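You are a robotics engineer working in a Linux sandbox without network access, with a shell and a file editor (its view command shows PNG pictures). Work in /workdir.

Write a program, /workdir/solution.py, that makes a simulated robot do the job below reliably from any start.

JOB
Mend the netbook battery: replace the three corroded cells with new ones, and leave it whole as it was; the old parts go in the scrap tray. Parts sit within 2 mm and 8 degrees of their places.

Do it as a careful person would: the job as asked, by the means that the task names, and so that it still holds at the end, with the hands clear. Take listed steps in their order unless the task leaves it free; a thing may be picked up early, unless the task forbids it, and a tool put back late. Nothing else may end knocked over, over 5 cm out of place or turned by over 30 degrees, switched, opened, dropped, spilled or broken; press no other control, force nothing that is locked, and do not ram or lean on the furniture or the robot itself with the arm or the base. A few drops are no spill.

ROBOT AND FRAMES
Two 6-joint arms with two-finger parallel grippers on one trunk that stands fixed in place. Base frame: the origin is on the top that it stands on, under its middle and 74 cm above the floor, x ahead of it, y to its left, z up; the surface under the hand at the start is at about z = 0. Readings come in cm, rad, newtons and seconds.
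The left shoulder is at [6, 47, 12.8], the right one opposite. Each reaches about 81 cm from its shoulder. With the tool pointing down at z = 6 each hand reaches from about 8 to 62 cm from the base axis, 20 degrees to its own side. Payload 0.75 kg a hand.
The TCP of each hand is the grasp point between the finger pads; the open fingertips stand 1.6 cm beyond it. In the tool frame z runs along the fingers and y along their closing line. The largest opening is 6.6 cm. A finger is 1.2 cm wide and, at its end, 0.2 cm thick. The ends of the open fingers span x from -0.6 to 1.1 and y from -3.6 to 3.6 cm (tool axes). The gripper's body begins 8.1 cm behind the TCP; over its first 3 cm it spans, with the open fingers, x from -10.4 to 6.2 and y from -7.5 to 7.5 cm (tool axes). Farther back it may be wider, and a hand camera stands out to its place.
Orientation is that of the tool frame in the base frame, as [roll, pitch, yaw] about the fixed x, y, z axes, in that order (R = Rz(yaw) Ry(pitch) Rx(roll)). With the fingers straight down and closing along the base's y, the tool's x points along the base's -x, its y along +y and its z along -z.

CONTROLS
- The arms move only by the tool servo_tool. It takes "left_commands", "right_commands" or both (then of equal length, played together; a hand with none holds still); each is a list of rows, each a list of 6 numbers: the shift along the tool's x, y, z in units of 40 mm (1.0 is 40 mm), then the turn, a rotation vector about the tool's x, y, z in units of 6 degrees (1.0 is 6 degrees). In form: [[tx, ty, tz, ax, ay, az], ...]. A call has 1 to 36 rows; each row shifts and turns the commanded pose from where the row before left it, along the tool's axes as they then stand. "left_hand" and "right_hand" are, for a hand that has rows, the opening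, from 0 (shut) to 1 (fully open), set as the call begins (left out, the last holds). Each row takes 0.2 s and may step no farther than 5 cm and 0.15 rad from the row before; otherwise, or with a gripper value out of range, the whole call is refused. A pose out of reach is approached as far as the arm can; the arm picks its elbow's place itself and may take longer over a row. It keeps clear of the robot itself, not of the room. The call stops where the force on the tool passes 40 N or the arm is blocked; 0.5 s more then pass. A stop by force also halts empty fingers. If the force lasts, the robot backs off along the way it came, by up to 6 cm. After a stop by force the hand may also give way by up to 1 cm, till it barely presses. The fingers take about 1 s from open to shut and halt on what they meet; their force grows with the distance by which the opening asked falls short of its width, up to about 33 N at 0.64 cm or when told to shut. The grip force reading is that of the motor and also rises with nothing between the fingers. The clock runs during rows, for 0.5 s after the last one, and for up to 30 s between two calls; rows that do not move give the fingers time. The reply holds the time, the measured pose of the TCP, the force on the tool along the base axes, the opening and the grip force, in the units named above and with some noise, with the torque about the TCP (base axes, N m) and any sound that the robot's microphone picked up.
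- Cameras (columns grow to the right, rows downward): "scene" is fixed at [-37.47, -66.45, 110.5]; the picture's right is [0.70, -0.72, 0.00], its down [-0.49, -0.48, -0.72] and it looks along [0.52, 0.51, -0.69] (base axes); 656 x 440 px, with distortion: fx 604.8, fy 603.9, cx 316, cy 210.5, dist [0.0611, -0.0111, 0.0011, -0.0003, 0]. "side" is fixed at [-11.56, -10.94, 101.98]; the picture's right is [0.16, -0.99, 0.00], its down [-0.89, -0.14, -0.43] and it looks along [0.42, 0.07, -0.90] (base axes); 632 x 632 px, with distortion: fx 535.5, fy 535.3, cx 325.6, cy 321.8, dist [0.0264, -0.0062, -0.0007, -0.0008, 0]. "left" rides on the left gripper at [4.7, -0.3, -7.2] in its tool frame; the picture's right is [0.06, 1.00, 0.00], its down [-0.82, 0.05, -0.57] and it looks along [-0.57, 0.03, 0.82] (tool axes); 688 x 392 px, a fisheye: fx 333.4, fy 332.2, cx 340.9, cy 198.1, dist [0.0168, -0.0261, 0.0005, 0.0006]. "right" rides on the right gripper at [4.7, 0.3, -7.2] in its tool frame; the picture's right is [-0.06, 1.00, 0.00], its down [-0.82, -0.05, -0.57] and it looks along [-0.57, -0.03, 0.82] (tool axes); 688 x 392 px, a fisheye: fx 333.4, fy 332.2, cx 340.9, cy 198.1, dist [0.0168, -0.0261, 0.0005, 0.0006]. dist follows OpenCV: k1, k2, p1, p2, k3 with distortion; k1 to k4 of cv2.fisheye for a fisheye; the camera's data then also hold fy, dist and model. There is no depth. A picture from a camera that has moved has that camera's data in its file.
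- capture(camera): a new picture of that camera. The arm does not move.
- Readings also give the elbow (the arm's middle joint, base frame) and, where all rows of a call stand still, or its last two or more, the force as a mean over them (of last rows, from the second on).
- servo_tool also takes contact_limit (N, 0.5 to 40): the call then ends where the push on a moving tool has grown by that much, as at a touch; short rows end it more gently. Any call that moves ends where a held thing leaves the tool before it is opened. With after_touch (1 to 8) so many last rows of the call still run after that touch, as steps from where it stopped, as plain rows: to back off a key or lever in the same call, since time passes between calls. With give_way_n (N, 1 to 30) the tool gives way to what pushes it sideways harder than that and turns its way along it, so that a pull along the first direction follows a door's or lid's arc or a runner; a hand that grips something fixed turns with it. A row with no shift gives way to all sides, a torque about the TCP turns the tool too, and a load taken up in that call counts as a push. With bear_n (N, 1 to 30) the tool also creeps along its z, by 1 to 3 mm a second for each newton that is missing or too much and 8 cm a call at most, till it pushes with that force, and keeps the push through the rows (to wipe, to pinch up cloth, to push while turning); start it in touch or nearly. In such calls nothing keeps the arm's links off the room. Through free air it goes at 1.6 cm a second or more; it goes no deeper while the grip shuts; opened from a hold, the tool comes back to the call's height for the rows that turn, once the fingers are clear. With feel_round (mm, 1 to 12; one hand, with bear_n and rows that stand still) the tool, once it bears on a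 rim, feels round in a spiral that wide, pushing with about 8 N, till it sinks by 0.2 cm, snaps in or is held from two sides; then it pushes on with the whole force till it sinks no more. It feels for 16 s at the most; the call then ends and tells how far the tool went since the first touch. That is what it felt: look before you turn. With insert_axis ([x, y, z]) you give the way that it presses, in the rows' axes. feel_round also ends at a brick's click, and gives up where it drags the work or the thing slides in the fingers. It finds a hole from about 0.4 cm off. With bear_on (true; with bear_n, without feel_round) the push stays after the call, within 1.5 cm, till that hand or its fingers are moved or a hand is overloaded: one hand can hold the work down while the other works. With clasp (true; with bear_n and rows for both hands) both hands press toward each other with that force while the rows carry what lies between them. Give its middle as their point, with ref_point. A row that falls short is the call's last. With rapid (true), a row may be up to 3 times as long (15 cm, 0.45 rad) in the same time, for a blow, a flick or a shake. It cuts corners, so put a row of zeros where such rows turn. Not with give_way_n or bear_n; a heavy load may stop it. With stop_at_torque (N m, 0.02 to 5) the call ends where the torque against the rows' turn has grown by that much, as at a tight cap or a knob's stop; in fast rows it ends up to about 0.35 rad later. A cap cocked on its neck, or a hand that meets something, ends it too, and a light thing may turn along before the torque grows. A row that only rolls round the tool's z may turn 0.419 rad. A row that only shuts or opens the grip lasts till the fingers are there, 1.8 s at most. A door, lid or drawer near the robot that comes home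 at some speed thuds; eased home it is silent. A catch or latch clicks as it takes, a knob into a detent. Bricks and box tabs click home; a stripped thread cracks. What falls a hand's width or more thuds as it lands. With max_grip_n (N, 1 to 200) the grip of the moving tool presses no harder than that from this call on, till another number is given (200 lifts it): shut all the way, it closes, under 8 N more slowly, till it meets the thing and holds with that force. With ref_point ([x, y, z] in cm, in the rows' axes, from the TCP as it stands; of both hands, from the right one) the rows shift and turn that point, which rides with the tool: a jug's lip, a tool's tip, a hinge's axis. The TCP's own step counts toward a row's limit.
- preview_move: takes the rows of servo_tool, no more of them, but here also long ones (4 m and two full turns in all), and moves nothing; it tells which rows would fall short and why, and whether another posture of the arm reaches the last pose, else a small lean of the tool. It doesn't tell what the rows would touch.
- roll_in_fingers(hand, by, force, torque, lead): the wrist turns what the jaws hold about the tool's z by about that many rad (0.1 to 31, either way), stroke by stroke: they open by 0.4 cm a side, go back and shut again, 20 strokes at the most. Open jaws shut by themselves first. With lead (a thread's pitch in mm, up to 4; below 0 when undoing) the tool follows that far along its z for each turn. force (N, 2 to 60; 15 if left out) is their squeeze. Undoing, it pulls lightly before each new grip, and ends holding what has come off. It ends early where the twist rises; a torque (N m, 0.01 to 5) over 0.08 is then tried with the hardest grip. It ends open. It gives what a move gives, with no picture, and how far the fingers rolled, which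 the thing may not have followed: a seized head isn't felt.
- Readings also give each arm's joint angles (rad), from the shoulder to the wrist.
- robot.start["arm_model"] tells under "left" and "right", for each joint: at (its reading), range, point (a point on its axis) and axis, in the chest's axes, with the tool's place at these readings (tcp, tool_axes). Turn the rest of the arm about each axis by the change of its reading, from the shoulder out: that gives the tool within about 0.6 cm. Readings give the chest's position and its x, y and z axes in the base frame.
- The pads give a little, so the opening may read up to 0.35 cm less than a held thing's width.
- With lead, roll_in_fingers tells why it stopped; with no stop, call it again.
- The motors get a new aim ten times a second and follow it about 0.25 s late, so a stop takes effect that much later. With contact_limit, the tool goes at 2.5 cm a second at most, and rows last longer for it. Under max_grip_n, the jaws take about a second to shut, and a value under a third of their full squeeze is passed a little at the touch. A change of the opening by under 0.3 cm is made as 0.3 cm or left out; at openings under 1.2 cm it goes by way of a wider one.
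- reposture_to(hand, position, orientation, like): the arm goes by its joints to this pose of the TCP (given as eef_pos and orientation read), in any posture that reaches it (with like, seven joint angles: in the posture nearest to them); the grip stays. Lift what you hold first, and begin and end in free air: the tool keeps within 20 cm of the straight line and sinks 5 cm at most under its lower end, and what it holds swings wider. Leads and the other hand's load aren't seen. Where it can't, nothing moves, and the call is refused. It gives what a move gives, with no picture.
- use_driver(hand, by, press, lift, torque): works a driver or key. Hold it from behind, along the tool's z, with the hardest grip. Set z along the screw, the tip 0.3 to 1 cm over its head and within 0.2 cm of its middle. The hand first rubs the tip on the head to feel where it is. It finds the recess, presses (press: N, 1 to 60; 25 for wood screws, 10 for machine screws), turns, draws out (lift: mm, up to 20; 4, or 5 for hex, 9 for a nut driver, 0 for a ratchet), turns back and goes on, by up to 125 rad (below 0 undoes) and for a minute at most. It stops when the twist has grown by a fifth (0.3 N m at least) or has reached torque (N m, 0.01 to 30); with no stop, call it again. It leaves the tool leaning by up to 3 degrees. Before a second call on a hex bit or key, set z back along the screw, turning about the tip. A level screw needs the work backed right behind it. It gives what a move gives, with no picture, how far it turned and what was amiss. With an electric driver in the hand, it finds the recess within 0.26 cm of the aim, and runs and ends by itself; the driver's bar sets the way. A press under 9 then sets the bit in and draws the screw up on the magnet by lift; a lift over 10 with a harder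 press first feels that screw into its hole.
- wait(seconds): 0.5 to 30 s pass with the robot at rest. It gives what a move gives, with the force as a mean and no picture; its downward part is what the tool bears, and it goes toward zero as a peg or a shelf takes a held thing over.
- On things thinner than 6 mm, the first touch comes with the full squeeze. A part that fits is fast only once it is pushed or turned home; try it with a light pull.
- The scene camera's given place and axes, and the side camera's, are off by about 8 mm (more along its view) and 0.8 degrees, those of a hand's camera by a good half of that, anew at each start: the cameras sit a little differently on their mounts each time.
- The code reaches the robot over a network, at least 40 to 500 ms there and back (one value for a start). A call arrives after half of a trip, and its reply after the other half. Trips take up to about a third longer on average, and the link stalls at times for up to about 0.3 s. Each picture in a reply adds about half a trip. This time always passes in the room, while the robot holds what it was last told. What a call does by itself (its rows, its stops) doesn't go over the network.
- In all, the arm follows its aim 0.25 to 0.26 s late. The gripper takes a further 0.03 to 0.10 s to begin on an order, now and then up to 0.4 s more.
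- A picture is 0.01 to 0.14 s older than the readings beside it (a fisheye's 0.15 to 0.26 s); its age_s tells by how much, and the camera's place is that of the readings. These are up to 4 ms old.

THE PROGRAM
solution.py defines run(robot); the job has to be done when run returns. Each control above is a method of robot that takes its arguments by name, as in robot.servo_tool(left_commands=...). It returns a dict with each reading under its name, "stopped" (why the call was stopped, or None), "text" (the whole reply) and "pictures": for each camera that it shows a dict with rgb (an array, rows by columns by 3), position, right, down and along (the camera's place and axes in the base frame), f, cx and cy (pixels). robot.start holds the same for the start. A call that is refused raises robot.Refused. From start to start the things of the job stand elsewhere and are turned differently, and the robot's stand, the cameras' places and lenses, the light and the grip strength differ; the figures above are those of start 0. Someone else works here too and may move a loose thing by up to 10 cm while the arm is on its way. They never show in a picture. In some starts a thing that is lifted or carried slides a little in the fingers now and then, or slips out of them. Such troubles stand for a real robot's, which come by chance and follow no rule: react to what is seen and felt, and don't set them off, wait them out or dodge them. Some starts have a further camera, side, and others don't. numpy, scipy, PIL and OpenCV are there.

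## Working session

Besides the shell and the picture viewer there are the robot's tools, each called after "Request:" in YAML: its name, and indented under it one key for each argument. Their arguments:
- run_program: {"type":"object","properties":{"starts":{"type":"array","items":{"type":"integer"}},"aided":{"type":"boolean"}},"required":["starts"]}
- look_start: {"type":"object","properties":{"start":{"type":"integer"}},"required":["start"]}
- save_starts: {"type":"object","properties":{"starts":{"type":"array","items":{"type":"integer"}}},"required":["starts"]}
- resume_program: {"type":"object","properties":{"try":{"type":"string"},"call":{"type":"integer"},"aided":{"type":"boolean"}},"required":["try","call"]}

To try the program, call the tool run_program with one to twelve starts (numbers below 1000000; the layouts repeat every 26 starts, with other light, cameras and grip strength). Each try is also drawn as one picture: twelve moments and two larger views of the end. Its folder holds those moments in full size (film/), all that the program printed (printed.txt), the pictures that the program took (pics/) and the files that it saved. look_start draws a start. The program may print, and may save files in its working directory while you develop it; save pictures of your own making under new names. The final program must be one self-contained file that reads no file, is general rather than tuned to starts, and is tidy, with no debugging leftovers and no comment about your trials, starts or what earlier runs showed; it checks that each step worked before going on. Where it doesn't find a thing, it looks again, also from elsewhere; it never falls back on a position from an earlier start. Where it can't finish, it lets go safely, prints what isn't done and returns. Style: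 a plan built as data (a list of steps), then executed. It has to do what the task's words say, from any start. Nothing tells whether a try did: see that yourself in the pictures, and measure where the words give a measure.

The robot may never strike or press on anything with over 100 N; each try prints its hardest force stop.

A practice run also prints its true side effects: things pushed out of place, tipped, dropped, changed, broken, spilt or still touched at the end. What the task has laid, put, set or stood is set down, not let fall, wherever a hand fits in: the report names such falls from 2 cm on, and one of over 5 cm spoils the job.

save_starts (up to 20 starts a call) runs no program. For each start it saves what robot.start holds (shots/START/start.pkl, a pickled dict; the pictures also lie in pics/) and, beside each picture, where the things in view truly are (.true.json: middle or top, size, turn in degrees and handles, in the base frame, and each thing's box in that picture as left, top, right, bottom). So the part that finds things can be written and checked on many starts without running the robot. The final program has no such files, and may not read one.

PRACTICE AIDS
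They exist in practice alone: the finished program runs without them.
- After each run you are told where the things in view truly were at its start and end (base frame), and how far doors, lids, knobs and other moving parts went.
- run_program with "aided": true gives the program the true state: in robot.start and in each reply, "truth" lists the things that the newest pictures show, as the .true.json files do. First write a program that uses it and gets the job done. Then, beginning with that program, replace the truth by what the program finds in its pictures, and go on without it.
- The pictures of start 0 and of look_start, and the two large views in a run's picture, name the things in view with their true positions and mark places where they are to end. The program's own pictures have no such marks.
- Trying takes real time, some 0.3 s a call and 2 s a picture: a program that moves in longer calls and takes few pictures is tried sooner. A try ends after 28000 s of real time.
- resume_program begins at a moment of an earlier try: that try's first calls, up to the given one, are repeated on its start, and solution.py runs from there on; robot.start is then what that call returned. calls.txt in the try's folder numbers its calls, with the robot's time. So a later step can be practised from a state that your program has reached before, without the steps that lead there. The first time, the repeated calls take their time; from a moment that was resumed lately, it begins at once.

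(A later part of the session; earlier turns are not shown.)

```bash
cd /workdir; cat src/25_hand.py src/30_models.py src/40_arm.py
```

```text
# ---------------------------------------------------------------- the hand as its camera sees it

TIP = np.array([0.44, 0.0, 1.45])  # middle of the fingertips, in the tool frame
FINGER_SHAPE = np.array([(-0.1, 0, 1.425), (0.98, -0.14, 1.425), (1.78, 0.97, -2), (2.1, 1.5, -3.5),
                         (2.4, 1.4, -3.9), (2.5, 4.4, -4.3), (2.5, 6, -6), (-1.5, 6, -7), (-1.5, 0, -7),
                         (-1.12, 0, -4.5), (-0.69, 0, -2)])
SHUT_FINGERS = [box((-0.3, 1.2), 0.5, (0.4, 1.5)), box((-0.9, 1.9), 1.3, (-3, 0.4))]


def open_fingers(eye):
    edges = Edges()
    for side in (-1, 1):
        tip, top, back, root, knee = (FINGER_SHAPE[[0, 1, 2, 9, 10]] + 3.3 * Y) * (1, side, 1)
        edges += (line(tip, tip + 1.08 * X, -Z, "finger", 0.06) + line(tip, knee, X, "finger", 0.15)
                  + line(knee, root, X, "finger", 0.2) + line(top, back, -X, "finger", 0.15))
    return edges


def fit_mount(view, stated):
    """The camera's true pose in the tool frame, from a picture of the open fingers."""
    found = search_pose(view, inv(stated), open_fingers, {0: (1.4, 0.08), 1: (1.2, 0.08), 2: (1.6, 0.12)})
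    fit = fit_pose(view, inv(stated), open_fingers, spread(0.4, 0.4), found)
    return inv(fit.T), fit.share


def finger_mask(view, mount, opening):
    mask = np.zeros(view.raw.shape[:2], np.uint8)
    rim = np.concatenate([np.linspace(a, b, 6)[:-1] for a, b in zip(FINGER_SHAPE, np.roll(FINGER_SHAPE, -1, 0))])
    for side in (-1, 1):
        uv = view.project(apply(inv(mount), (rim + opening / 2 * Y) * (1, side, 1)))
        cv2.fillPoly(mask, [np.rint(uv).astype(np.int32)], 1)
    return cv2.dilate(mask, np.ones((5, 5))) > 0
# ---------------------------------------------------------------- the parts
# Each part's x runs along it, towards the plus end. A cell's origin is its middle, the others' their underside.

CELL_RADIUS, CAP_RADIUS, CELL_END, CELL_BAND = 0.9, 0.72, 3.25, 2.5
SEAT_X, SEAT_Z, MARK_X, FLOOR_Z = (6.9, 0.0, -6.9), 1.18, 2.28, 0.26
BOARD_SEAT, LID_SEAT = shift(z=2.1), shift(z=0.9)

CELL_BOXES = [box(3.25, CELL_RADIUS, CELL_RADIUS)]
PLATE, BLOCK = box(7.92, 0.9, (0, 0.15)), box(1.5, 0.705, (0.15, 0.93))
LID_BOXES = [box(11.1, 1.79, (0, 2.45))]
EARS = [box((11 * end, 13.58 * end), 1.275, (0, 0.85)) for end in (-1, 1)]
END_WALLS = [box((10.35 * end, 10.79 * end), 1.52, (0, 1.76)) for end in (-1, 1)]
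CASE_BOXES = [box(11.1, 1.795, (0, 0.85))] + EARS + END_WALLS
PACK_BOXES = [box(11.1, 1.79, (0, 3.35))] + EARS
DIVIDERS = [box((x - 0.15, x + 0.15), 0.85, (0, 2.2)) for x in (-3.45, 3.45)]
TRAY_BOXES = [box(5.5, 6.5, (1.0, 2.4))]
SIDE_WALLS = [box(11.1, (1.0 * side, 1.8 * side), (0, 1.0)) for side in (-1, 1)]


def label(z):
    return rectangle(-6.03, 6.03, -1.317, 1.317, z, "white")


def plus_mark(x, arm=0.495, half=0.147):
    edges, centre = Edges(), np.array([x, 0, FLOOR_Z])
    for u, v in ((X, Y), (-X, Y), (Y, X), (-Y, X)):
        edges += line(centre + arm * u - half * v, centre + arm * u + half * v, -u, "red", 0.1, 0.07)
        for side in (-v, v):
            edges += line(centre + half * (u + side), centre + arm * u + half * side, -side, "red", 0.1, 0.07)
    return edges


def pole_marks(x, side):
    plus, minus = x + MARK_X * side, x - MARK_X * side
    return plus_mark(plus) + rectangle(minus - 0.507, minus + 0.507, -0.146, 0.146, FLOOR_Z, "white", 0.15, 0.1)


def pack_model(eye):
    return outline(PACK_BOXES, eye, "dark") + label(3.45)


def lid_model(eye):
    return outline(LID_BOXES, eye, "dark") + label(2.55)


def case_model(contents, poles=()):
    """The open case with these boxes in it; poles says for each seat to which side of it its plus mark lies."""
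    contents = contents + DIVIDERS
    marks = sum((pole_marks(x, side) for x, side in zip(SEAT_X, poles)), Edges())
    return lambda eye: (outline(CASE_BOXES, eye, "dark", contents)
                        + unhidden(marks, eye, contents + END_WALLS + SIDE_WALLS))


def tray_model(eye):
    edges = outline(TRAY_BOXES, eye, "red", step=0.3, end_step=0.3)
    return edges[(np.abs(edges.P[:, :2]) < TRAY_BOXES[0][1, :2] - 1.2).any(1)]


def board_model(eye):
    rings = sum((arc(np.array([x, 0, 0.15]), X, Y, 0.46, "gold", 20) for x in (-3.45, 3.45)), Edges())
    return (unhidden(outline([PLATE], eye, "green") + rings, eye, [BLOCK])
            + outline([BLOCK], eye, "white", step=0.2, end_step=0.12))


def cell_model(wrapper):
    """A cell whose wrapper shows edges of this kind."""

    def model(eye):
        up = unit(eye * (0, 1, 1))
        across = np.cross(up, X)
        limb = np.degrees(np.arccos(min(CELL_RADIUS / norm(eye[1:]), 0.9)))
        near_half, far_half = (20 - limb, limb - 20), (limb + 20, 340 - limb)
        edges = arc(CELL_BAND * X, up, across, CELL_RADIUS, "red", 12, X, near_half)
        edges += arc(-CELL_END * X, up, across, CAP_RADIUS if eye[0] < -CELL_END - 1 else CELL_RADIUS - 0.02,
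                     wrapper, 12, X, near_half)
        edges += arc(CELL_END * X, up, across, CELL_RADIUS - 0.02, "red", 12, -X,
                     far_half if eye[0] > CELL_END else near_half)
        for angle in np.radians((-limb, limb)):
            out = np.cos(angle) * up + np.sin(angle) * across
            ends = [x * X + CELL_RADIUS * out for x in (-CELL_END, CELL_BAND, CELL_END)]
            edges += line(ends[0], ends[1], -out, wrapper, 0.2) + line(ends[1], ends[2], -out, "red", 0.15)
        return edges

    return model

# ---------------------------------------------------------------- arms

JOINTS = [0, 1, 3, 4, 5, 6]  # the third entry of a joint list is not a joint on these arms
DOWN = np.diag([-1.0, 1.0, -1.0])
FULL_OPENING = 6.6
STIFFNESS = np.array([65.0, 260.0, 230.0, 18.0, 55.0, 15.0])  # N m per rad


class Trouble(Exception):
    """A step did not work."""


def grasp(point, yaw=0.0, lean=0.0, spin=0.0):
    """The tool pose that has the fingertips' middle at this point and the wrist leaning towards yaw.

    The camera stands out towards yaw + 180 degrees, unless spin turns the tool about its own axis."""
    R = turn(Z, yaw) @ turn(Y, lean) @ turn(Z, spin) @ DOWN
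    return pose(R, np.asarray(point, float) - R @ TIP)


class Chain:
    """An arm's kinematics."""

    def __init__(self, model, chest):
        self.zero, self.range, points, axes = (np.array(model[k], float)[JOINTS]
                                               for k in ("at", "range", "point", "axis"))
        self.points, self.axes = points + chest, unit(axes)
        self.tool = pose(Rotation.from_matrix(np.transpose(model["tool_axes"])).as_matrix(), model["tcp"] + chest)
        self.shoulder = self.points[1]
        self.roll_sign = np.sign(self.axes[5] @ self.tool[:3, 2])

    def forward(self, q):
        """The tool's pose, the Jacobian, and a point on each joint's axis."""
        turns = Rotation.from_rotvec(self.axes * (q - self.zero)[:, None]).as_matrix()
        T, axes, points = np.eye(4), [], []
        for R, axis, point in zip(turns, self.axes, self.points):
            axes.append(T[:3, :3] @ axis)
            points.append(apply(T, point))
            T = T @ pose(R, point - R @ point)
        T = T @ self.tool
        return T, np.vstack([np.cross(axes, T[:3, 3] - points).T, np.transpose(axes)]), np.array(points)

    def corrected(self, errors):
        """This chain with an offset in each joint and a twist at the tool."""
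        chain = copy.copy(self)
        chain.zero, chain.tool = self.zero - errors[:6], self.tool @ from_twist(errors[6:12])
        return chain

    def solve(self, target, q=None):
        """Joint angles for a tool pose, near q or else with the elbow up; None if there are none."""
        fresh = q is None
        if fresh:
            out = target[:3, 3] - 20 * target[:3, 2] - self.shoulder
            q = np.array([self.axes[0, 2] * np.arctan2(out[1], out[0]), 0.2, 1.7, 0.0, 1.2, 0.0])
            q[5] = self.roll_sign * np.radians(yaw_of(inv(self.forward(q)[0]) @ target))
        for _ in range(30):
            T, J, _ = self.forward(q)
            error = np.r_[target[:3, 3] - T[:3, 3], Rotation.from_matrix(target[:3, :3] @ T[:3, :3].T).as_rotvec()]
            if np.abs(error).max() < 1e-4:
                return np.r_[q[:5], wrap(q[5], 2 * np.pi)] if fresh else q
            step = np.linalg.lstsq(J, error, rcond=None)[0]
            q = q + step / max(1.0, np.abs(step).max() / 0.4)
        return None

    def room(self, q):
        """How far these angles stay from the joints' ends, a stretched elbow and a straight wrist."""
        if q is None:
            return -np.inf
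        return min((q - self.range[:, 0]).min(), (self.range[:, 1] - q).min(), q[2] - 0.3, q[4] - 0.15)

    def path(self, q, target, cm, degrees):
        """Joint angles along a straight line to the target, with the wrist rolling the way it can."""
        end = self.solve(target)
        if self.room(end) < 0.01:
            raise Trouble("a pose is out of reach")
        first, last = (self.forward(np.r_[a[:5], 0.0])[0] for a in (q, end))
        start = self.forward(q)[0]
        swing = Rotation.from_matrix(first[:3, :3].T @ last[:3, :3]).as_rotvec()
        roll = self.roll_sign * (end[5] - q[5])
        angle = np.degrees(norm(swing + roll * Z))
        count = int(max(norm(target[:3, 3] - start[:3, 3]) / cm, angle / degrees)) + 1
        path = []
        for t in np.arange(1, count + 1) / count:
            R = first[:3, :3] @ Rotation.from_rotvec(t * swing).as_matrix()
            R = R @ turn(Z, np.degrees(self.roll_sign * q[5] + t * roll))
            q_next = self.solve(pose(R, (1 - t) * start[:3, 3] + t * target[:3, 3]), path[-1] if path else q)
            if q_next is None:
                raise Trouble("the way to a pose is out of reach")
            path.append(q_next)
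        return path


class Arm:
    """One arm and its camera.

    motors is the chain as the readings give it, body the chain as it truly is. A running estimate of
    each joint's sag and friction lets a move land on its target."""

    def __init__(self, robot, readings, side):
        self.robot, self.readings, self.side = robot, readings, side
        self.motors = self.body = Chain(readings["arm_model"][side], np.array(readings["chest position"]))
        self.aim = self.read_pose
        self.lag = np.c_[np.zeros(6), [2, 12, 9, 3, 4, 3]] * 1e-3
        self.lag_cov = np.tile(np.diag([6e-3, 1.5e-3]) ** 2, (6, 1, 1))
        view = View(readings["pictures"][side])
        self.gain = view.balance()
        self.stated_mount = self.mount = inv(self.read_pose) @ view.T
        self.heard = ""

    def reading(self, name):
        return np.array(self.readings[f"{self.side}_{name}"], float)

    @property
    def read_pose(self):
        return pose(Rotation.from_euler("xyz", self.reading("orientation")).as_matrix(), self.reading("eef_pos"))

    def angles(self, read_pose):
        q = self.reading("joint angles")[JOINTS]
        solved = self.motors.solve(read_pose, q)
        return q if solved is None else solved

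    @property
    def q(self):
        return self.angles(self.read_pose)

    @property
    def pose(self):
        return self.body.forward(self.q)[0]

    @property
    def opening(self):
        return float(self.reading("opening"))

    def reaches(self, *targets, margin=0.08):
        return all(self.body.room(self.body.solve(target)) > margin for target in targets)

    def play(self, aims, opening=None, **options):
        """Leads the commanded pose through these poses; tells whether all rows were played."""
        if opening is not None:
            options[self.side + "_hand"] = float(np.clip(opening / FULL_OPENING, 0, 1))
        rows = []
        for aim in aims:
            twist = to_twist(inv(self.aim) @ aim)
            parts = int(max(norm(twist[:3]) / 4.8, norm(twist[3:]) / 0.145)) + 1
            for i in range(parts):
                back = Rotation.from_rotvec(-twist[3:] * i / parts)
                row = np.r_[back.apply(twist[:3]) / 4, np.degrees(twist[3:]) / 6] / parts
                rows.append(np.round(row, 7).tolist())
            self.aim = aim
        for i in range(0, len(rows), 36):
            reply = self.robot.servo_tool(**{self.side + "_commands": rows[i:i + 36]}, **options)
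            self.readings.update(reply)
            self.heard += " ".join(text for text in reply["text"].splitlines() if text.startswith("heard"))
            if reply["stopped"] or "out of reach" in reply["text"]:
                self.aim = self.read_pose
                return False
        return True

    def move(self, *targets, cm=3.0, degrees=7.0, rest=2, free=True, **options):
        """Moves along straight lines through the targets; free says that nothing is touched on the way."""
        path, aims, sense = [self.q], [], np.zeros(6)
        for target in targets:
            path += self.body.path(path[-1], target, cm, degrees)
        for before, q in zip(path, path[1:]):
            sense = np.clip(sense + (q - before) / 0.002, -1, 1)
            aimed = q + self.lag[:, 0] + sense * self.lag[:, 1]
            aims.append(self.motors.forward(aimed)[0])
        whole = self.play(aims + aims[-1:] * rest, **options)
        if whole and free:
            self.learn(aimed - self.q, sense, min(norm(path[-1] - path[0]), 1.0))
        return whole

    def settle(self, target, within=0.15, **options):
        """Moves to a target near by, and once or twice more if it lands off it."""
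        for _ in range(3):
            if not self.move(target, cm=1.0, **options):
                return False
            if norm(self.error(target)[:3]) < within:
                break
        return True

    def line_up(self, target, point):
        """Turns the wrist till the shoulder alone can lower a point on the tool on to its place at the target.

        The joints stick and slip, so a small correction is made as a hop away and back."""
        hopped = np.zeros(3, bool)
        for _ in range(10):
            q, aimed = self.q, self.angles(self.aim)
            T, J, _ = self.body.forward(q)
            J[:3] += np.cross(J[3:].T, T[:3, :3] @ point).T
            step = np.linalg.solve(J[np.ix_([0, 1, 2, 5], [1, 3, 4, 5])], self.error(target, point)[[0, 1, 2, 5]])[1:]
            off = np.abs(step) > (0.002, 0.002, 0.005)
            if not off.any():
                break
            first = q[3:] + step + self.lag[3:, 0] - 0.5 * self.lag[3:, 1]
            aimed[3:] = np.where(off, np.where(hopped, aimed[3:] + 0.7 * step, first), aimed[3:])
            hopped |= off
            away = aimed + 0.02 * np.r_[0, 0, 0, off]
            if not self.play([self.motors.forward(a)[0] for a in (away, away, aimed, aimed)]):
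                return False
        return True

    def sink(self, z):
        """Lowers the TCP to this height on the shoulder alone; the other joints stay stuck and keep it in line."""
        q, aimed = self.q, self.angles(self.aim)
        T, J, _ = self.body.forward(q)
        step = (z - T[2, 3]) / J[2, 1]
        change = (q[1] + step + self.lag[1, 0] + np.sign(step) * self.lag[1, 1] - aimed[1]) * np.eye(6)[1]
        return self.play([self.motors.forward(aimed + t * change)[0] for t in (0.25, 0.5, 0.75, 1, 1)])

    def error(self, target, point=TIP):
        """The shift of a point on the tool, and the turn, that are missing to the target."""
        T = self.pose
        return np.r_[apply(target, point) - apply(T, point), to_twist(target @ inv(T))[3:]]

    def learn(self, lag, sense, travel):
        for j in range(6):
            cov = self.lag_cov[j] + np.diag([0.7e-3 + 8e-3 * travel, 0.5e-3 * travel]) ** 2
            h = np.array([1.0, sense[j]])
            noise = 2.5e-3 + (1 - abs(sense[j])) * self.lag[j, 1]
            gain = cov @ h / (h @ cov @ h + noise ** 2)
            self.lag[j] += gain * np.clip(lag[j] - h @ self.lag[j], -0.02, 0.02)
            self.lag[j, 1] = np.clip(self.lag[j, 1], 1e-3, 25e-3)
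            self.lag_cov[j] = cov - np.outer(gain, h @ cov)

    def push(self, force, rows=2):
        """Shifts the commanded pose by what makes the soft joints push with that much more force."""
        q = self.q
        step = self.body.forward(q)[1][:3].T @ force / 100 / STIFFNESS
        aimed = self.angles(self.aim)
        return self.play([self.motors.forward(aimed + step * (i + 1) / rows)[0] for i in range(rows)])

    def grip(self, opening, rows=1, **options):
        self.play([self.aim] * rows, opening, **options)
        return self.opening

    def look(self):
        view = View(self.robot.capture(camera=self.side)["pictures"][self.side])
        view.q, view.opening = self.angles(view.T @ inv(self.stated_mount)), self.opening
        self.place(view)
        self.gain = view.balance(self.gain)
        return view

    def place(self, view):
        """Gives a picture the camera's pose, and the fingers' outline, as they are now known."""
        view.tool = self.body.forward(view.q)[0]
        view.T = view.tool @ self.mount
        view.hidden = finger_mask(view, self.mount, view.opening)

    def fit_camera(self, views):
        """Finds how the camera sits on the hand from the clearest of these pictures of the open fingers."""
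        for view in views:
            view.hidden = np.zeros_like(view.hidden)
        mount, share = max((fit_mount(view, self.stated_mount) for view in views), key=lambda fit: fit[1])
        if share < 0.6:
            raise Trouble(f"the {self.side} camera does not show its fingers")
        self.mount = mount
        for view in views:
            self.place(view)

    def calibrate(self, sightings, place, known):
        """Finds the arm's errors from (view, fit) pairs of one thing that lies flat at about this place.

        Returns the thing's place and how badly the pairs agree, in standard deviations."""
        scale = np.r_[np.radians([1, 1, 1, 3, 3, 3]), spread(0.1, 0.3), np.array([1, 1, 2]) * (0.1 if known else 5)]
        weights = [np.linalg.cholesky(inv(fit.cov + np.diag(spread(0.03, 0.08) ** 2))).T for _, fit in sightings]

        def misfit(x):
            body, back = self.motors.corrected(x * scale), inv(place @ flat(*(x * scale)[12:]))
            return np.concatenate([x] + [w @ to_twist(back @ body.forward(view.q)[0] @ self.mount @ fit.T)
                                         for w, (view, fit) in zip(weights, sightings)])

        x = least_squares(misfit, np.zeros(15)).x
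        self.body = self.motors.corrected(x * scale)
        return place @ flat(*(x * scale)[12:]), np.sqrt(np.mean(misfit(x)[15:] ** 2))
```

```bash
cd /workdir; cat src/50_table.py src/60_worker.py
```

```text
# ---------------------------------------------------------------- finding things on the table

GRID = 0.25  # cm per cell of a map
TABLE = np.array([[-4.0, -28.0], [72.0, 68.0]])  # the part of the table that is mapped
LYING = spread((1.0, 1.0, 0.08), (0.4, 0.3, 6))  # how well the pose of a thing on the table is known
COLOURS = ("wood", "dark", "white", "green", "red", "brown")


def colour_classes(rgb):
    """One layer for each of COLOURS; a pixel may belong to none."""
    r, g, b = np.moveaxis(cv2.GaussianBlur(rgb, (0, 0), 0.8) + 1, -1, 0)
    green = (g > 1.16 * r) & (g > 1.1 * b) & (g - r > 10)
    red = (g < 0.5 * r) & (b > 0.55 * g) & (r > 60)
    grey = (b > 0.74 * r) & ~green
    wood = (g > 0.765 * r) & (g < 0.95 * r) & (b > 0.4 * r) & ~grey & (r > 60)
    brown = (g < 0.765 * r) & ~red & ~grey & (r > 40)
    dark = (grey & (g < 100)) | ((r < 45) & ~green)
    return np.stack([wood, dark, grey & (g >= 100), green, red, brown], -1).astype(np.float32)


def grid_points(area, z):
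    x, y = np.meshgrid(*(np.arange(lo, hi, GRID) for lo, hi in area.T), indexing="ij")
    return np.stack([x, y, np.full_like(x, z)], -1)


def top_view(view, area, z):
    """The picture's colour classes laid on a level plane, and how steeply each place is seen."""
    P = apply(inv(view.T), grid_points(area, z))
    uv = view.project(P)
    seen = view.sees(uv) & (P[..., 2] > 0)
    layers = colour_classes(view.rgb)
    maps = np.dstack([cv2.remap(layers[..., i:i + 3], *np.float32(np.moveaxis(uv, -1, 0)), cv2.INTER_LINEAR)
                      for i in (0, 3)])
    return maps * seen[..., None], seen * (view.T[2, 3] - z) / norm(P, axis=-1)


def disc(cm):
    size = int(cm / GRID) // 2 * 2 + 1
    return cv2.getStructuringElement(cv2.MORPH_ELLIPSE, (size, size))


def broad(mask, cm):
    """The parts of a map that are at least this wide."""
    return cv2.morphologyEx(mask.astype(np.uint8), cv2.MORPH_OPEN, disc(cm)) > 0


def patch(x, y, mirror=False):
    """Sample points over a rectangle, with its mirror images in both axes if asked."""
    lo, hi = box(x, y, 0)[:, :2]
    axes = [np.linspace(a, b, min(int((b - a) / 0.45) + 2, 8)) for a, b in zip(lo, hi)]
    points = np.stack(np.meshgrid(*axes), -1).reshape(-1, 2)
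    return np.concatenate([points * flip for flip in ((1, 1), (1, -1), (-1, 1), (-1, -1))])[::3] if mirror else points


class Kind:
    """How one kind of thing looks and is held.

    pattern lists (colours, weight, points) as seen from above on the level pattern_z; its first entry covers the
    middle. rest_z is the origin's height on the table. The fingertips hold it at the height pinch, where it is
    width wide."""

    def __init__(self, name, model, boxes, pattern, pattern_z, period=180, rest_z=0.0, width=0.0, pinch=0.0,
                 least_in_view=0.5):
        self.name, self.model, self.boxes, self.pattern, self.pattern_z = name, model, boxes, pattern, pattern_z
        self.period, self.rest_z, self.width, self.pinch = period, rest_z, width, pinch
        self.least_in_view = least_in_view
        self.half, self.top = np.max(boxes, (0, 1))[:2], np.max(boxes, (0, 1))[2]


def cell_kind(name, wrapper, colours, weight):
    around = np.r_[patch((0, 3), (1.7, 2.1), True), patch((4.2, 4.6), (0, 0.5), True)]
    pattern = [(colours, weight, patch((-2.9, 2.1), 0.5)), (["red"], 0.75 - weight, patch((2.7, 3.1), 0.45)),
               (["wood", "dark"], 0.25, around)]
    return Kind(name, cell_model(wrapper), CELL_BOXES, pattern, 1.0, 360, CELL_RADIUS, 1.8, -0.46, 0.85)


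LABELLED = [(["white"], 0.35, patch(5.4, 1.0)), (["dark"], 0.4, patch((6.7, 10.6), (0.2, 1.3), True)),
            (["wood"], 0.25, patch((0, 10), (4.6, 5.0), True))]
PACK = Kind("battery", pack_model, PACK_BOXES, LABELLED, 3.4)
LID = Kind("lid", lid_model, LID_BOXES, LABELLED, 2.5, width=3.6, pinch=0.7)
CASE = Kind("case", case_model([]), CASE_BOXES,
            [(["dark", "green", "brown", "red"], 0.25, patch(6, 0.7)),
             (["dark"], 0.25, patch((0, 11), (1.3, 1.6), True)), (["dark"], 0.25, patch((11.4, 13.2), (0, 0.9), True)),
             (["wood"], 0.25, np.r_[patch((0, 12), (3.2, 3.6), True), patch((14.6, 15), (0, 1), True)])], 0.9)
BOARD = Kind("board", board_model, [PLATE, BLOCK],
             [(["white"], 0.3, patch(0.9, 0.3)), (["green"], 0.45, patch((2.3, 7.5), (0.1, 0.6), True)),
              (["wood"], 0.25, patch((0, 7), (1.7, 2.1), True))], 0.5, width=1.41, pinch=0.33)
NEW_CELL = cell_kind("new cell", "green", ["green"], 0.5)
OLD_CELL = cell_kind("corroded cell", "spotted", ["brown", "white"], 0.3)
TRAY = Kind("scrap tray", tray_model, TRAY_BOXES,
            [(["red", "brown", "white", "dark"], 0.1, patch(3, 4)),
             (["red"], 0.55, np.r_[patch((4.7, 5.1), (0, 5.2), True), patch((0, 4.2), (5.7, 6.1), True)]),
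             (["wood"], 0.35, np.r_[patch((6.3, 6.7), (0, 5.2), True), patch((0, 4.2), (7.3, 7.7), True)])], 2.0)


def pattern_matches(view, kind, area, most=5):
    """Poses on the table where the picture's colours suit this kind of thing, the best first."""
    layers, steep = top_view(view, area, kind.pattern_z)
    seen = steep > 0.3
    maps = [layers[..., [COLOURS.index(c) for c in colours]].sum(-1) * seen for colours, _, _ in kind.pattern]
    backdrop = broad(layers[..., 1:3].sum(-1) > 0.5, 9)
    key = cv2.dilate(np.uint8((maps[0] > 0.5) & ~backdrop), disc(0.8)) > 0
    centres = np.argwhere(key[::2, ::2]) * 2
    yaws = np.arange(0, kind.period, 5.0)
    score = np.zeros((len(yaws), len(centres)))
    pad = int(16 / GRID)
    for (_, weight, points), match in zip(kind.pattern, maps):
        votes = np.pad(2 * match - seen, pad).astype(np.float32)
        stride = (votes.shape[1], 1)
        for row, yaw in zip(score, yaws):
            offsets = np.rint(points @ turn(Z, yaw)[:2, :2].T / GRID).astype(int) @ stride
            row += weight * votes.ravel()[((centres + pad) @ stride)[:, None] + offsets].mean(1)
    found = []
    while len(centres) and len(found) < most and score.max() > 0.35:
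        i, j = np.unravel_index(score.argmax(), score.shape)
        found.append(flat(*(area[0] + centres[j] * GRID), yaws[i], kind.rest_z))
        local = (centres - centres[j]) * GRID @ turn(Z, yaws[i])[:2, :2]
        score[:, (np.abs(local) < kind.boxes[0][1, :2] + 0.4).all(1)] = 0
    return found


def fit_near(view, model, place, sd, search=(0.8, 0.8, 0, 6)):
    """Fits a model round a place in the base frame; search gives the range in x, y, z and yaw."""
    prior = inv(view.T) @ place
    fine = max(0.05, 0.006 * norm(prior[:3, 3]))
    ranges = {0: (search[0], 2 * fine), 1: (search[1], fine), 2: (search[2], 0.7), 5: (np.radians(search[3]), 0.015)}
    fit = fit_pose(view, prior, model, sd, search_pose(view, prior, model, ranges))
    fit.place = view.T @ fit.T
    return fit


def sound(fit, within=0.15):
    return fit.share > 0.6 and fit.count > 30 and fit.sd[:2].max() < within


def sightings(view, kind, model=None, rough=False):
    """Fits of all things of a kind in this picture; rough allows for an uncalibrated arm or a thing that lies high."""
    sd, search = (spread(1.5, 4), (1.6, 1.0, 2.8, 5)) if rough else (LYING, (0.9, 0.8, 0, 7))
    fits = [fit_near(view, model or kind.model, T, sd, search) for T in pattern_matches(view, kind, TABLE)]
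    return [fit for fit in fits if sound(fit, 0.3) and fit.in_view > kind.least_in_view]


def face(fit, place):
    """Turns the fit of a thing whose ends look alike so that it points the way of this place."""
    if fit.place[:3, 0] @ place[:3, 0] < 0:
        flip = np.diag([-1.0, -1.0, 1.0, -1.0, -1.0, 1.0])
        fit.T, fit.place, fit.cov = fit.T @ flat(0, 0, 180), fit.place @ flat(0, 0, 180), flip @ fit.cov @ flip
    return fit


def distance_map(mask):
    """How far each place is from the mask; negative inside it."""
    outside, inside = (cv2.distanceTransform(np.uint8(m), cv2.DIST_L2, 5) for m in (~mask, mask))
    return (outside - inside) * GRID


def map_values(values, points):
    ij = np.clip(np.rint((points[..., :2] - TABLE[0]) / GRID).astype(int), 0, np.array(values.shape) - 1)
    return values[ij[..., 0], ij[..., 1]]


def box_gap(place, half, points):
    """How far points lie beside a rectangle of these half sizes."""
    return norm(np.maximum(np.abs(apply(inv(place), points)[..., :2]) - half, 0), axis=-1)


class Table:
    """Where the table is bare, and how far each place is from the walls, the leaflet and other tall things."""

    def __init__(self, views=()):
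        self.points = grid_points(TABLE, 0.0)
        wood, low = np.zeros((2,) + self.points.shape[:2], bool)
        for view in views:
            layers, steep = top_view(view, TABLE, 0.0)
            wood |= broad((layers[..., 0] > 0.6) & (steep > 0.45), 1.0)
            low |= broad((layers[..., 4:].sum(-1) > 0.5) & (steep > 0.45), 2.5)
        labels = cv2.connectedComponents(np.uint8(wood))[1]
        self.bare = wood & (labels == np.bincount(labels.ravel(), wood.ravel()).argmax())
        self.from_tall = distance_map(broad(~self.bare & ~low, 7.5))

    def free_places(self, thing, others):
        """Places where a long thing could lie with room for the fingers, the nearest and roomiest first."""
        taken = ~self.bare
        for other in others:
            taken |= box_gap(other.place, other.kind.half, self.points) == 0
        room = distance_map(taken)
        centres = self.points[::4, ::4].reshape(-1, 3)
        length, width = thing.kind.half
        found = []
        for angle in (0, -20, 20, -45, 45, -70, 70, 90):
            yaw = yaw_of(thing.place) + angle
            spine = np.linspace(-1, 1, 15)[:, None] * (length - width / 2) * turn(Z, yaw)[:, 0]
            gap = map_values(room, centres[:, None] + spine).min(1) - width
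            cost = 0.2 * norm(centres - thing.place[:3, 3], axis=1) + 0.03 * abs(angle) - 6 * np.minimum(gap, 3.2)
            found += [(cost[i], *centres[i, :2], yaw) for i in np.flatnonzero(gap > 1.2)]
        return (flat(x, y, yaw, thing.kind.rest_z) for _, x, y, yaw in sorted(found)[:1500])
# ---------------------------------------------------------------- handling things

CARRY_Z, HOVER_Z = 4.0, 6.0  # heights of a carried thing's underside and of empty fingertips on the way
HAND = np.array([(x, side * y, z) for x, y, z in ((-10.4, 2.5, -8), (-10.4, 2.5, -12), (6.2, 2.5, -7), (3, 7, -8),
                                                  (-3, 7, -8), (0, 4, -22), (-4, 0, -22), (4, 0, -22))
                 for side in (-1, 1)])
HUBS = [(22, 22), (26, 32), (18, 14), (32, 14), (32, 26), (28, 42), (22, 6)]
SWEEP = [grasp((26, y, 23), 90, lean) for y, lean in ((30, 0), (40, 0), (20, 0), (14, 10), (9, 22), (4, 35), (2, 45))]
NEAR = spread((0.5, 0.5, 0.12), (0.4, 0.3, 4))  # how well a thing's pose is known once it has been found
JUST_SEEN = spread((0.04, 0.2, 0.08), (0.3, 0.3, 1.5))
HELD = spread((0.6, 0.08, 0.4), (0.7, 8, 1.5))  # how far a thing may sit from where the fingers took it
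GRIP_FORCE = 30


def at_height(T, z):
    """The tool pose with its fingertips at this height."""
    return raised(T, z - apply(T, TIP)[2])


def corners(boxes):
    return np.array([(x, y, z) for b in boxes for x in b[:, 0] for y in b[:, 1] for z in b[:, 2]])


def misplacement(place, goal):
    """How far a thing is from its goal: in cm along and across it and in height, and its slope in degrees."""
    T = inv(goal) @ place
    return np.abs(np.r_[T[:3, 3], np.degrees(np.arcsin(T[2, 0]))])


class Thing:
    """A part and where it is; it goes along with the case or the tray while it lies in one."""

    def __init__(self, kind, place, inside=None):
        self.kind = kind
        self.put(place, inside)

    def put(self, place, inside):
        self.inside, self.offset = inside, inv(inside.place) @ place if inside else place

    @property
    def place(self):
        return self.inside.place @ self.offset if self.inside else self.offset


class Worker:
    """Finds, takes, carries and sets down things with the left hand."""

    def __init__(self, robot):
        readings = dict(robot.start)
        self.arm, self.helper = Arm(robot, readings, "left"), Arm(robot, readings, "right")
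        self.table = Table()
        self.things, self.case, self.poles = [], None, ()
        self.held, self.hold = None, None  # the thing in the fingers and its pose in the tool frame
        self.hold_seen = False

    # ------------------------------------------------------------ moving

    def clearance(self, *poses):
        """How far the hand stays from tall things at these poses."""
        points = HAND if self.held is None else np.r_[HAND, apply(self.hold, corners(self.held.kind.boxes))]
        return min(map_values(self.table.from_tall, apply(T, points)).min() for T in poses)

    def go(self, *targets, **options):
        if not self.arm.move(*targets, **options):
            raise Trouble("the arm was stopped on its way")

    def settle(self, target, **options):
        if not self.arm.settle(target, **options):
            raise Trouble("the arm was stopped")

    def route_room(self, route):
        path = [self.arm.q]
        try:
            for target in route:
                path += self.arm.body.path(path[-1], target, 3.0, 12.0)
        except Trouble:
            return -np.inf
        if min(map(self.arm.body.room, path[1:])) < 0:
            return -np.inf
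        return self.clearance(*(self.arm.body.forward(q)[0] for q in path))

    def travel(self, target, **options):
        """Goes to a pose above the parts, by a detour where the straight way passes something tall."""
        start = self.arm.pose
        needed = min(2.0, self.clearance(start, target)) - 0.5
        z = max(apply(T, TIP)[2] for T in (start, target))
        best = [target]
        room = self.route_room(best)
        for hub in sorted(HUBS, key=lambda hub: norm(hub - start[:2, 3]) + norm(hub - target[:2, 3])):
            if room >= needed:
                break
            route = [pose(T[:3, :3], np.r_[hub, z] - T[:3, :3] @ TIP) for T in (start, target)] + [target]
            room, best = max((room, best), (self.route_room(route), route), key=lambda option: option[0])
        self.go(*best, cm=2.2 if self.held else 3.0, **options)

    def over(self, target):
        """The pose above this one at which the hand, with what it holds, clears all the parts."""
        if self.held is None:
            return at_height(target, HOVER_Z)
        return raised(target, CARRY_Z - apply(target @ self.hold, corners(self.held.kind.boxes))[:, 2].min())

    def rise(self):
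        target = self.over(self.arm.pose)
        if target[2, 3] > self.arm.pose[2, 3]:
            self.go(target, cm=0.8)

    # ------------------------------------------------------------ looking

    def model(self, thing):
        if thing.kind is not CASE:
            return thing.kind.model
        contents = [b + part.offset[:3, 3] for part in self.things if part.inside is thing for b in part.kind.boxes]
        return case_model(contents, self.poles)

    def look(self):
        """A new picture; a held thing is measured in it and then blanked out."""
        view = self.arm.look()
        if apart(self.helper.pose, view.tool) < 12:
            view = view.without(inv(view.T) @ self.helper.pose, SHUT_FINGERS)
        if self.held is None:
            return view
        kind = self.held.kind
        if self.arm.opening < kind.width - 0.5:
            raise Trouble(f"the {kind.name} slipped out of the fingers")
        prior = inv(self.arm.mount) @ self.hold
        start = search_pose(view, prior, kind.model, {0: (1.2, 0.1), 2: (0.7, 0.1), 4: (0.25, 0.025)})
        fit = fit_pose(view, prior, kind.model, HELD, start)
        self.hold_seen = sound(fit, 0.3)
        if self.hold_seen:
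            self.hold = self.arm.mount @ fit.T
        self.held.put(view.tool @ self.hold, None)
        return view.without(inv(self.arm.mount) @ self.hold, kind.boxes)

    def refit(self, thing, view, just_seen=False):
        """Measures a thing anew; tells whether the picture shows it about where it was.

        Of a thing just seen, the sides will do."""
        sd, search = (JUST_SEEN, (0, 0.4, 0, 2)) if just_seen else (NEAR, (0.8, 0.8, 0, 6))
        fit = fit_near(view, self.model(thing), thing.place, sd, search)
        if sound(fit):
            thing.put(levelled(fit.place), thing.inside)
        return sound(fit)

    def unclaimed(self, fit, thing):
        return all(apart(fit.place, other.place) > 1.2 for other in self.things
                   if other is not thing and other.kind is thing.kind)

    def recognise(self, thing, view):
        """Looks for a thing all over this picture; tells whether it is there."""
        for rough in (False, True):
            fits = [fit for fit in sightings(view, thing.kind, self.model(thing), rough) if self.unclaimed(fit, thing)]
            if fits:
                fit = min(fits, key=lambda fit: apart(fit.place, thing.place))
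                thing.put(levelled((fit if thing.kind.period == 360 else face(fit, thing.place)).place), None)
                return True
        return False

    def lookout(self, place, back, yaw=90):
        """A pose from which the camera looks down on this place from well above."""
        for lean in (0, 15, 30, 45):
            ahead = turn(Z, yaw)[:, 0]
            target = grasp(place[:3, 3] * (1, 1, 0) + (0.5 * lean - back) * ahead + 18 * Z, yaw, lean)
            for nearer in (0, 8, 16):
                moved = shift(-nearer) @ target
                if self.arm.reaches(moved) and self.clearance(moved) > 1.5:
                    return moved
        return SWEEP[0]

    def find(self, thing):
        """Looks for a thing from above its last place, and then all over the table."""
        for target in [self.lookout(thing.place, back) for back in (6, 13, -1)] + SWEEP:
            self.travel(target, opening=FULL_OPENING)
            if self.recognise(thing, self.look()):
                return
        raise Trouble(f"the {thing.kind.name} is not to be found")

    def watch(self, thing, viewpoint, **options):
        """Measures a thing from a viewpoint given in its own frame, following it if it has moved."""
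        for _ in range(5):
            before = thing.place
            self.travel(before @ viewpoint, **options)
            if not self.refit(thing, self.look()):
                if self.held:
                    raise Trouble(f"the {thing.kind.name} is not where it was")
                self.find(thing)
            elif apart(thing.place, before) < 0.6:
                return
        raise Trouble(f"the {thing.kind.name} cannot be measured")

    # ------------------------------------------------------------ taking

    def close_on(self, thing, grip, measured):
        """Sinks from above to a grip given in the thing's frame; measured is the thing that the camera goes by."""
        kind = thing.kind
        above = kind.top - kind.pinch + 0.5
        self.settle(raised(thing.place @ grip, above), opening=kind.width + (1.0 if kind is LID else 0.7))
        if not self.refit(measured, self.look(), just_seen=True):
            raise Trouble(f"the {measured.kind.name} is not where it was")
        target = thing.place @ grip
        self.settle(raised(target, above - 0.2))
        if thing.inside is self.case and kind.period == 360:
            # The case's walls leave little room beside a cell.
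            self.go(raised(target, 0.5), cm=0.6, free=False)
            self.arm.grip(kind.width + 0.3)
        self.go(target, cm=0.6, free=False)
        if self.arm.error(target)[2] < -0.35:
            raise Trouble(f"the fingers do not get down beside the {kind.name}")
        if abs(self.arm.grip(0, max_grip_n=GRIP_FORCE) - (kind.width - 0.12)) > 0.25:
            raise Trouble(f"the fingers missed the {kind.name}")

    def have(self, thing):
        """Notes that the fingers hold this thing, which they have squared and centred."""
        T = inv(self.arm.pose) @ thing.place
        x = unit(T[:3, 0] * (1, 0, 1))
        y = Y * np.sign(T[1, 1])
        self.held, self.hold = thing, pose(np.c_[x, y, np.cross(x, y)], T[:3, 3] * (1, 0, 1))
        thing.put(thing.place, None)

    def take(self, thing, choose_grip):
        """Picks a thing up; choose_grip gives the tool's pose in its frame once it is known where it lies."""
        measured = self.case if thing.inside is self.case else thing
        for _ in range(3):
            before, grip = thing.place, choose_grip()
            viewpoint = inv(measured.place) @ self.over(before @ grip)
            self.watch(measured, viewpoint, opening=thing.kind.width + 3)
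            if apart(thing.place, before) < 1.0:
                break
        self.close_on(thing, grip, measured)
        self.have(thing)
        self.rise()
        self.look()

    # ------------------------------------------------------------ setting down

    def lower(self, goal, tolerance):
        """Lets the held thing down on its goal; tells whether it got there, or else lifts it again."""
        self.go(raised(goal @ inv(self.hold), -0.1), cm=0.3, free=False)
        self.look()
        if (misplacement(self.held.place, goal) < tolerance).all():
            return True
        self.rise()
        return False

    def let_go(self, inside):
        """Opens the fingers a little and lifts them off."""
        thing, self.held = self.held, None
        thing.put(levelled(self.arm.pose @ self.hold), inside)
        self.arm.grip(thing.kind.width + 0.55, rows=3)
        self.rise()
        return thing

    def park(self):
        """Sets the held thing down on a bare part of the table."""
        thing = self.held
        for _ in range(4):
            for goal in self.table.free_places(thing, [other for other in self.things if other is not thing]):
                target = goal @ inv(self.hold)
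                if self.arm.reaches(target, self.over(target), margin=0.25) and self.clearance(target) > 2.5:
                    break
            else:
                break
            self.travel(self.over(target))
            self.look()
            self.go(raised(goal @ inv(self.hold), 0.8), cm=1.0)
            if self.lower(goal, (1.0, 1.0, 0.3, 2.5)):
                self.let_go(None)
                return self.refit(thing, self.look())
            self.table.bare &= box_gap(goal, thing.kind.half, self.table.points) > 0
        raise Trouble(f"there is no room for the {thing.kind.name}")

    def seat(self, seat, entry, tolerance):
        """Puts the held thing in its seat in the case, whose guides begin entry above the seat."""
        thing, case = self.held, self.case
        for _ in range(3):
            # The held thing hides its seat, so the case is first measured from beside its end.
            hand = inv(case.place) @ self.over(case.place @ seat @ inv(self.hold))
            end = 9.0 * np.sign(hand[0, 0]) if thing.kind is not NEW_CELL else seat[0, 3]
            asides = [shift(end - apply(hand, TIP)[0], y, 1.0) @ hand for y in (-4.2, 4.2)]
            self.watch(case, max(asides, key=lambda T: min(self.clearance(case.place @ T), 3)))
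            self.travel(case.place @ hand)
            above = max(entry + 0.6, thing.kind.rest_z + 3.0 - seat[2, 3] if thing.kind is LID else 0)
            self.settle(raised(case.place @ seat @ inv(self.hold), above))
            view = self.look()
            if thing.kind is not LID and not self.refit(case, view, just_seen=True):
                raise Trouble("the case is not where it was")
            target = raised(case.place @ seat @ inv(self.hold), entry)
            self.settle(raised(target, 0.4))
            if not (self.arm.line_up(raised(target, -0.1), self.hold[:3, 3]) and self.arm.sink(target[2, 3] - 0.4)):
                raise Trouble("the arm was stopped")
            if self.lower(case.place @ seat, tolerance):
                return self.let_go(case)
        raise Trouble(f"the {thing.kind.name} does not go into its seat")
```

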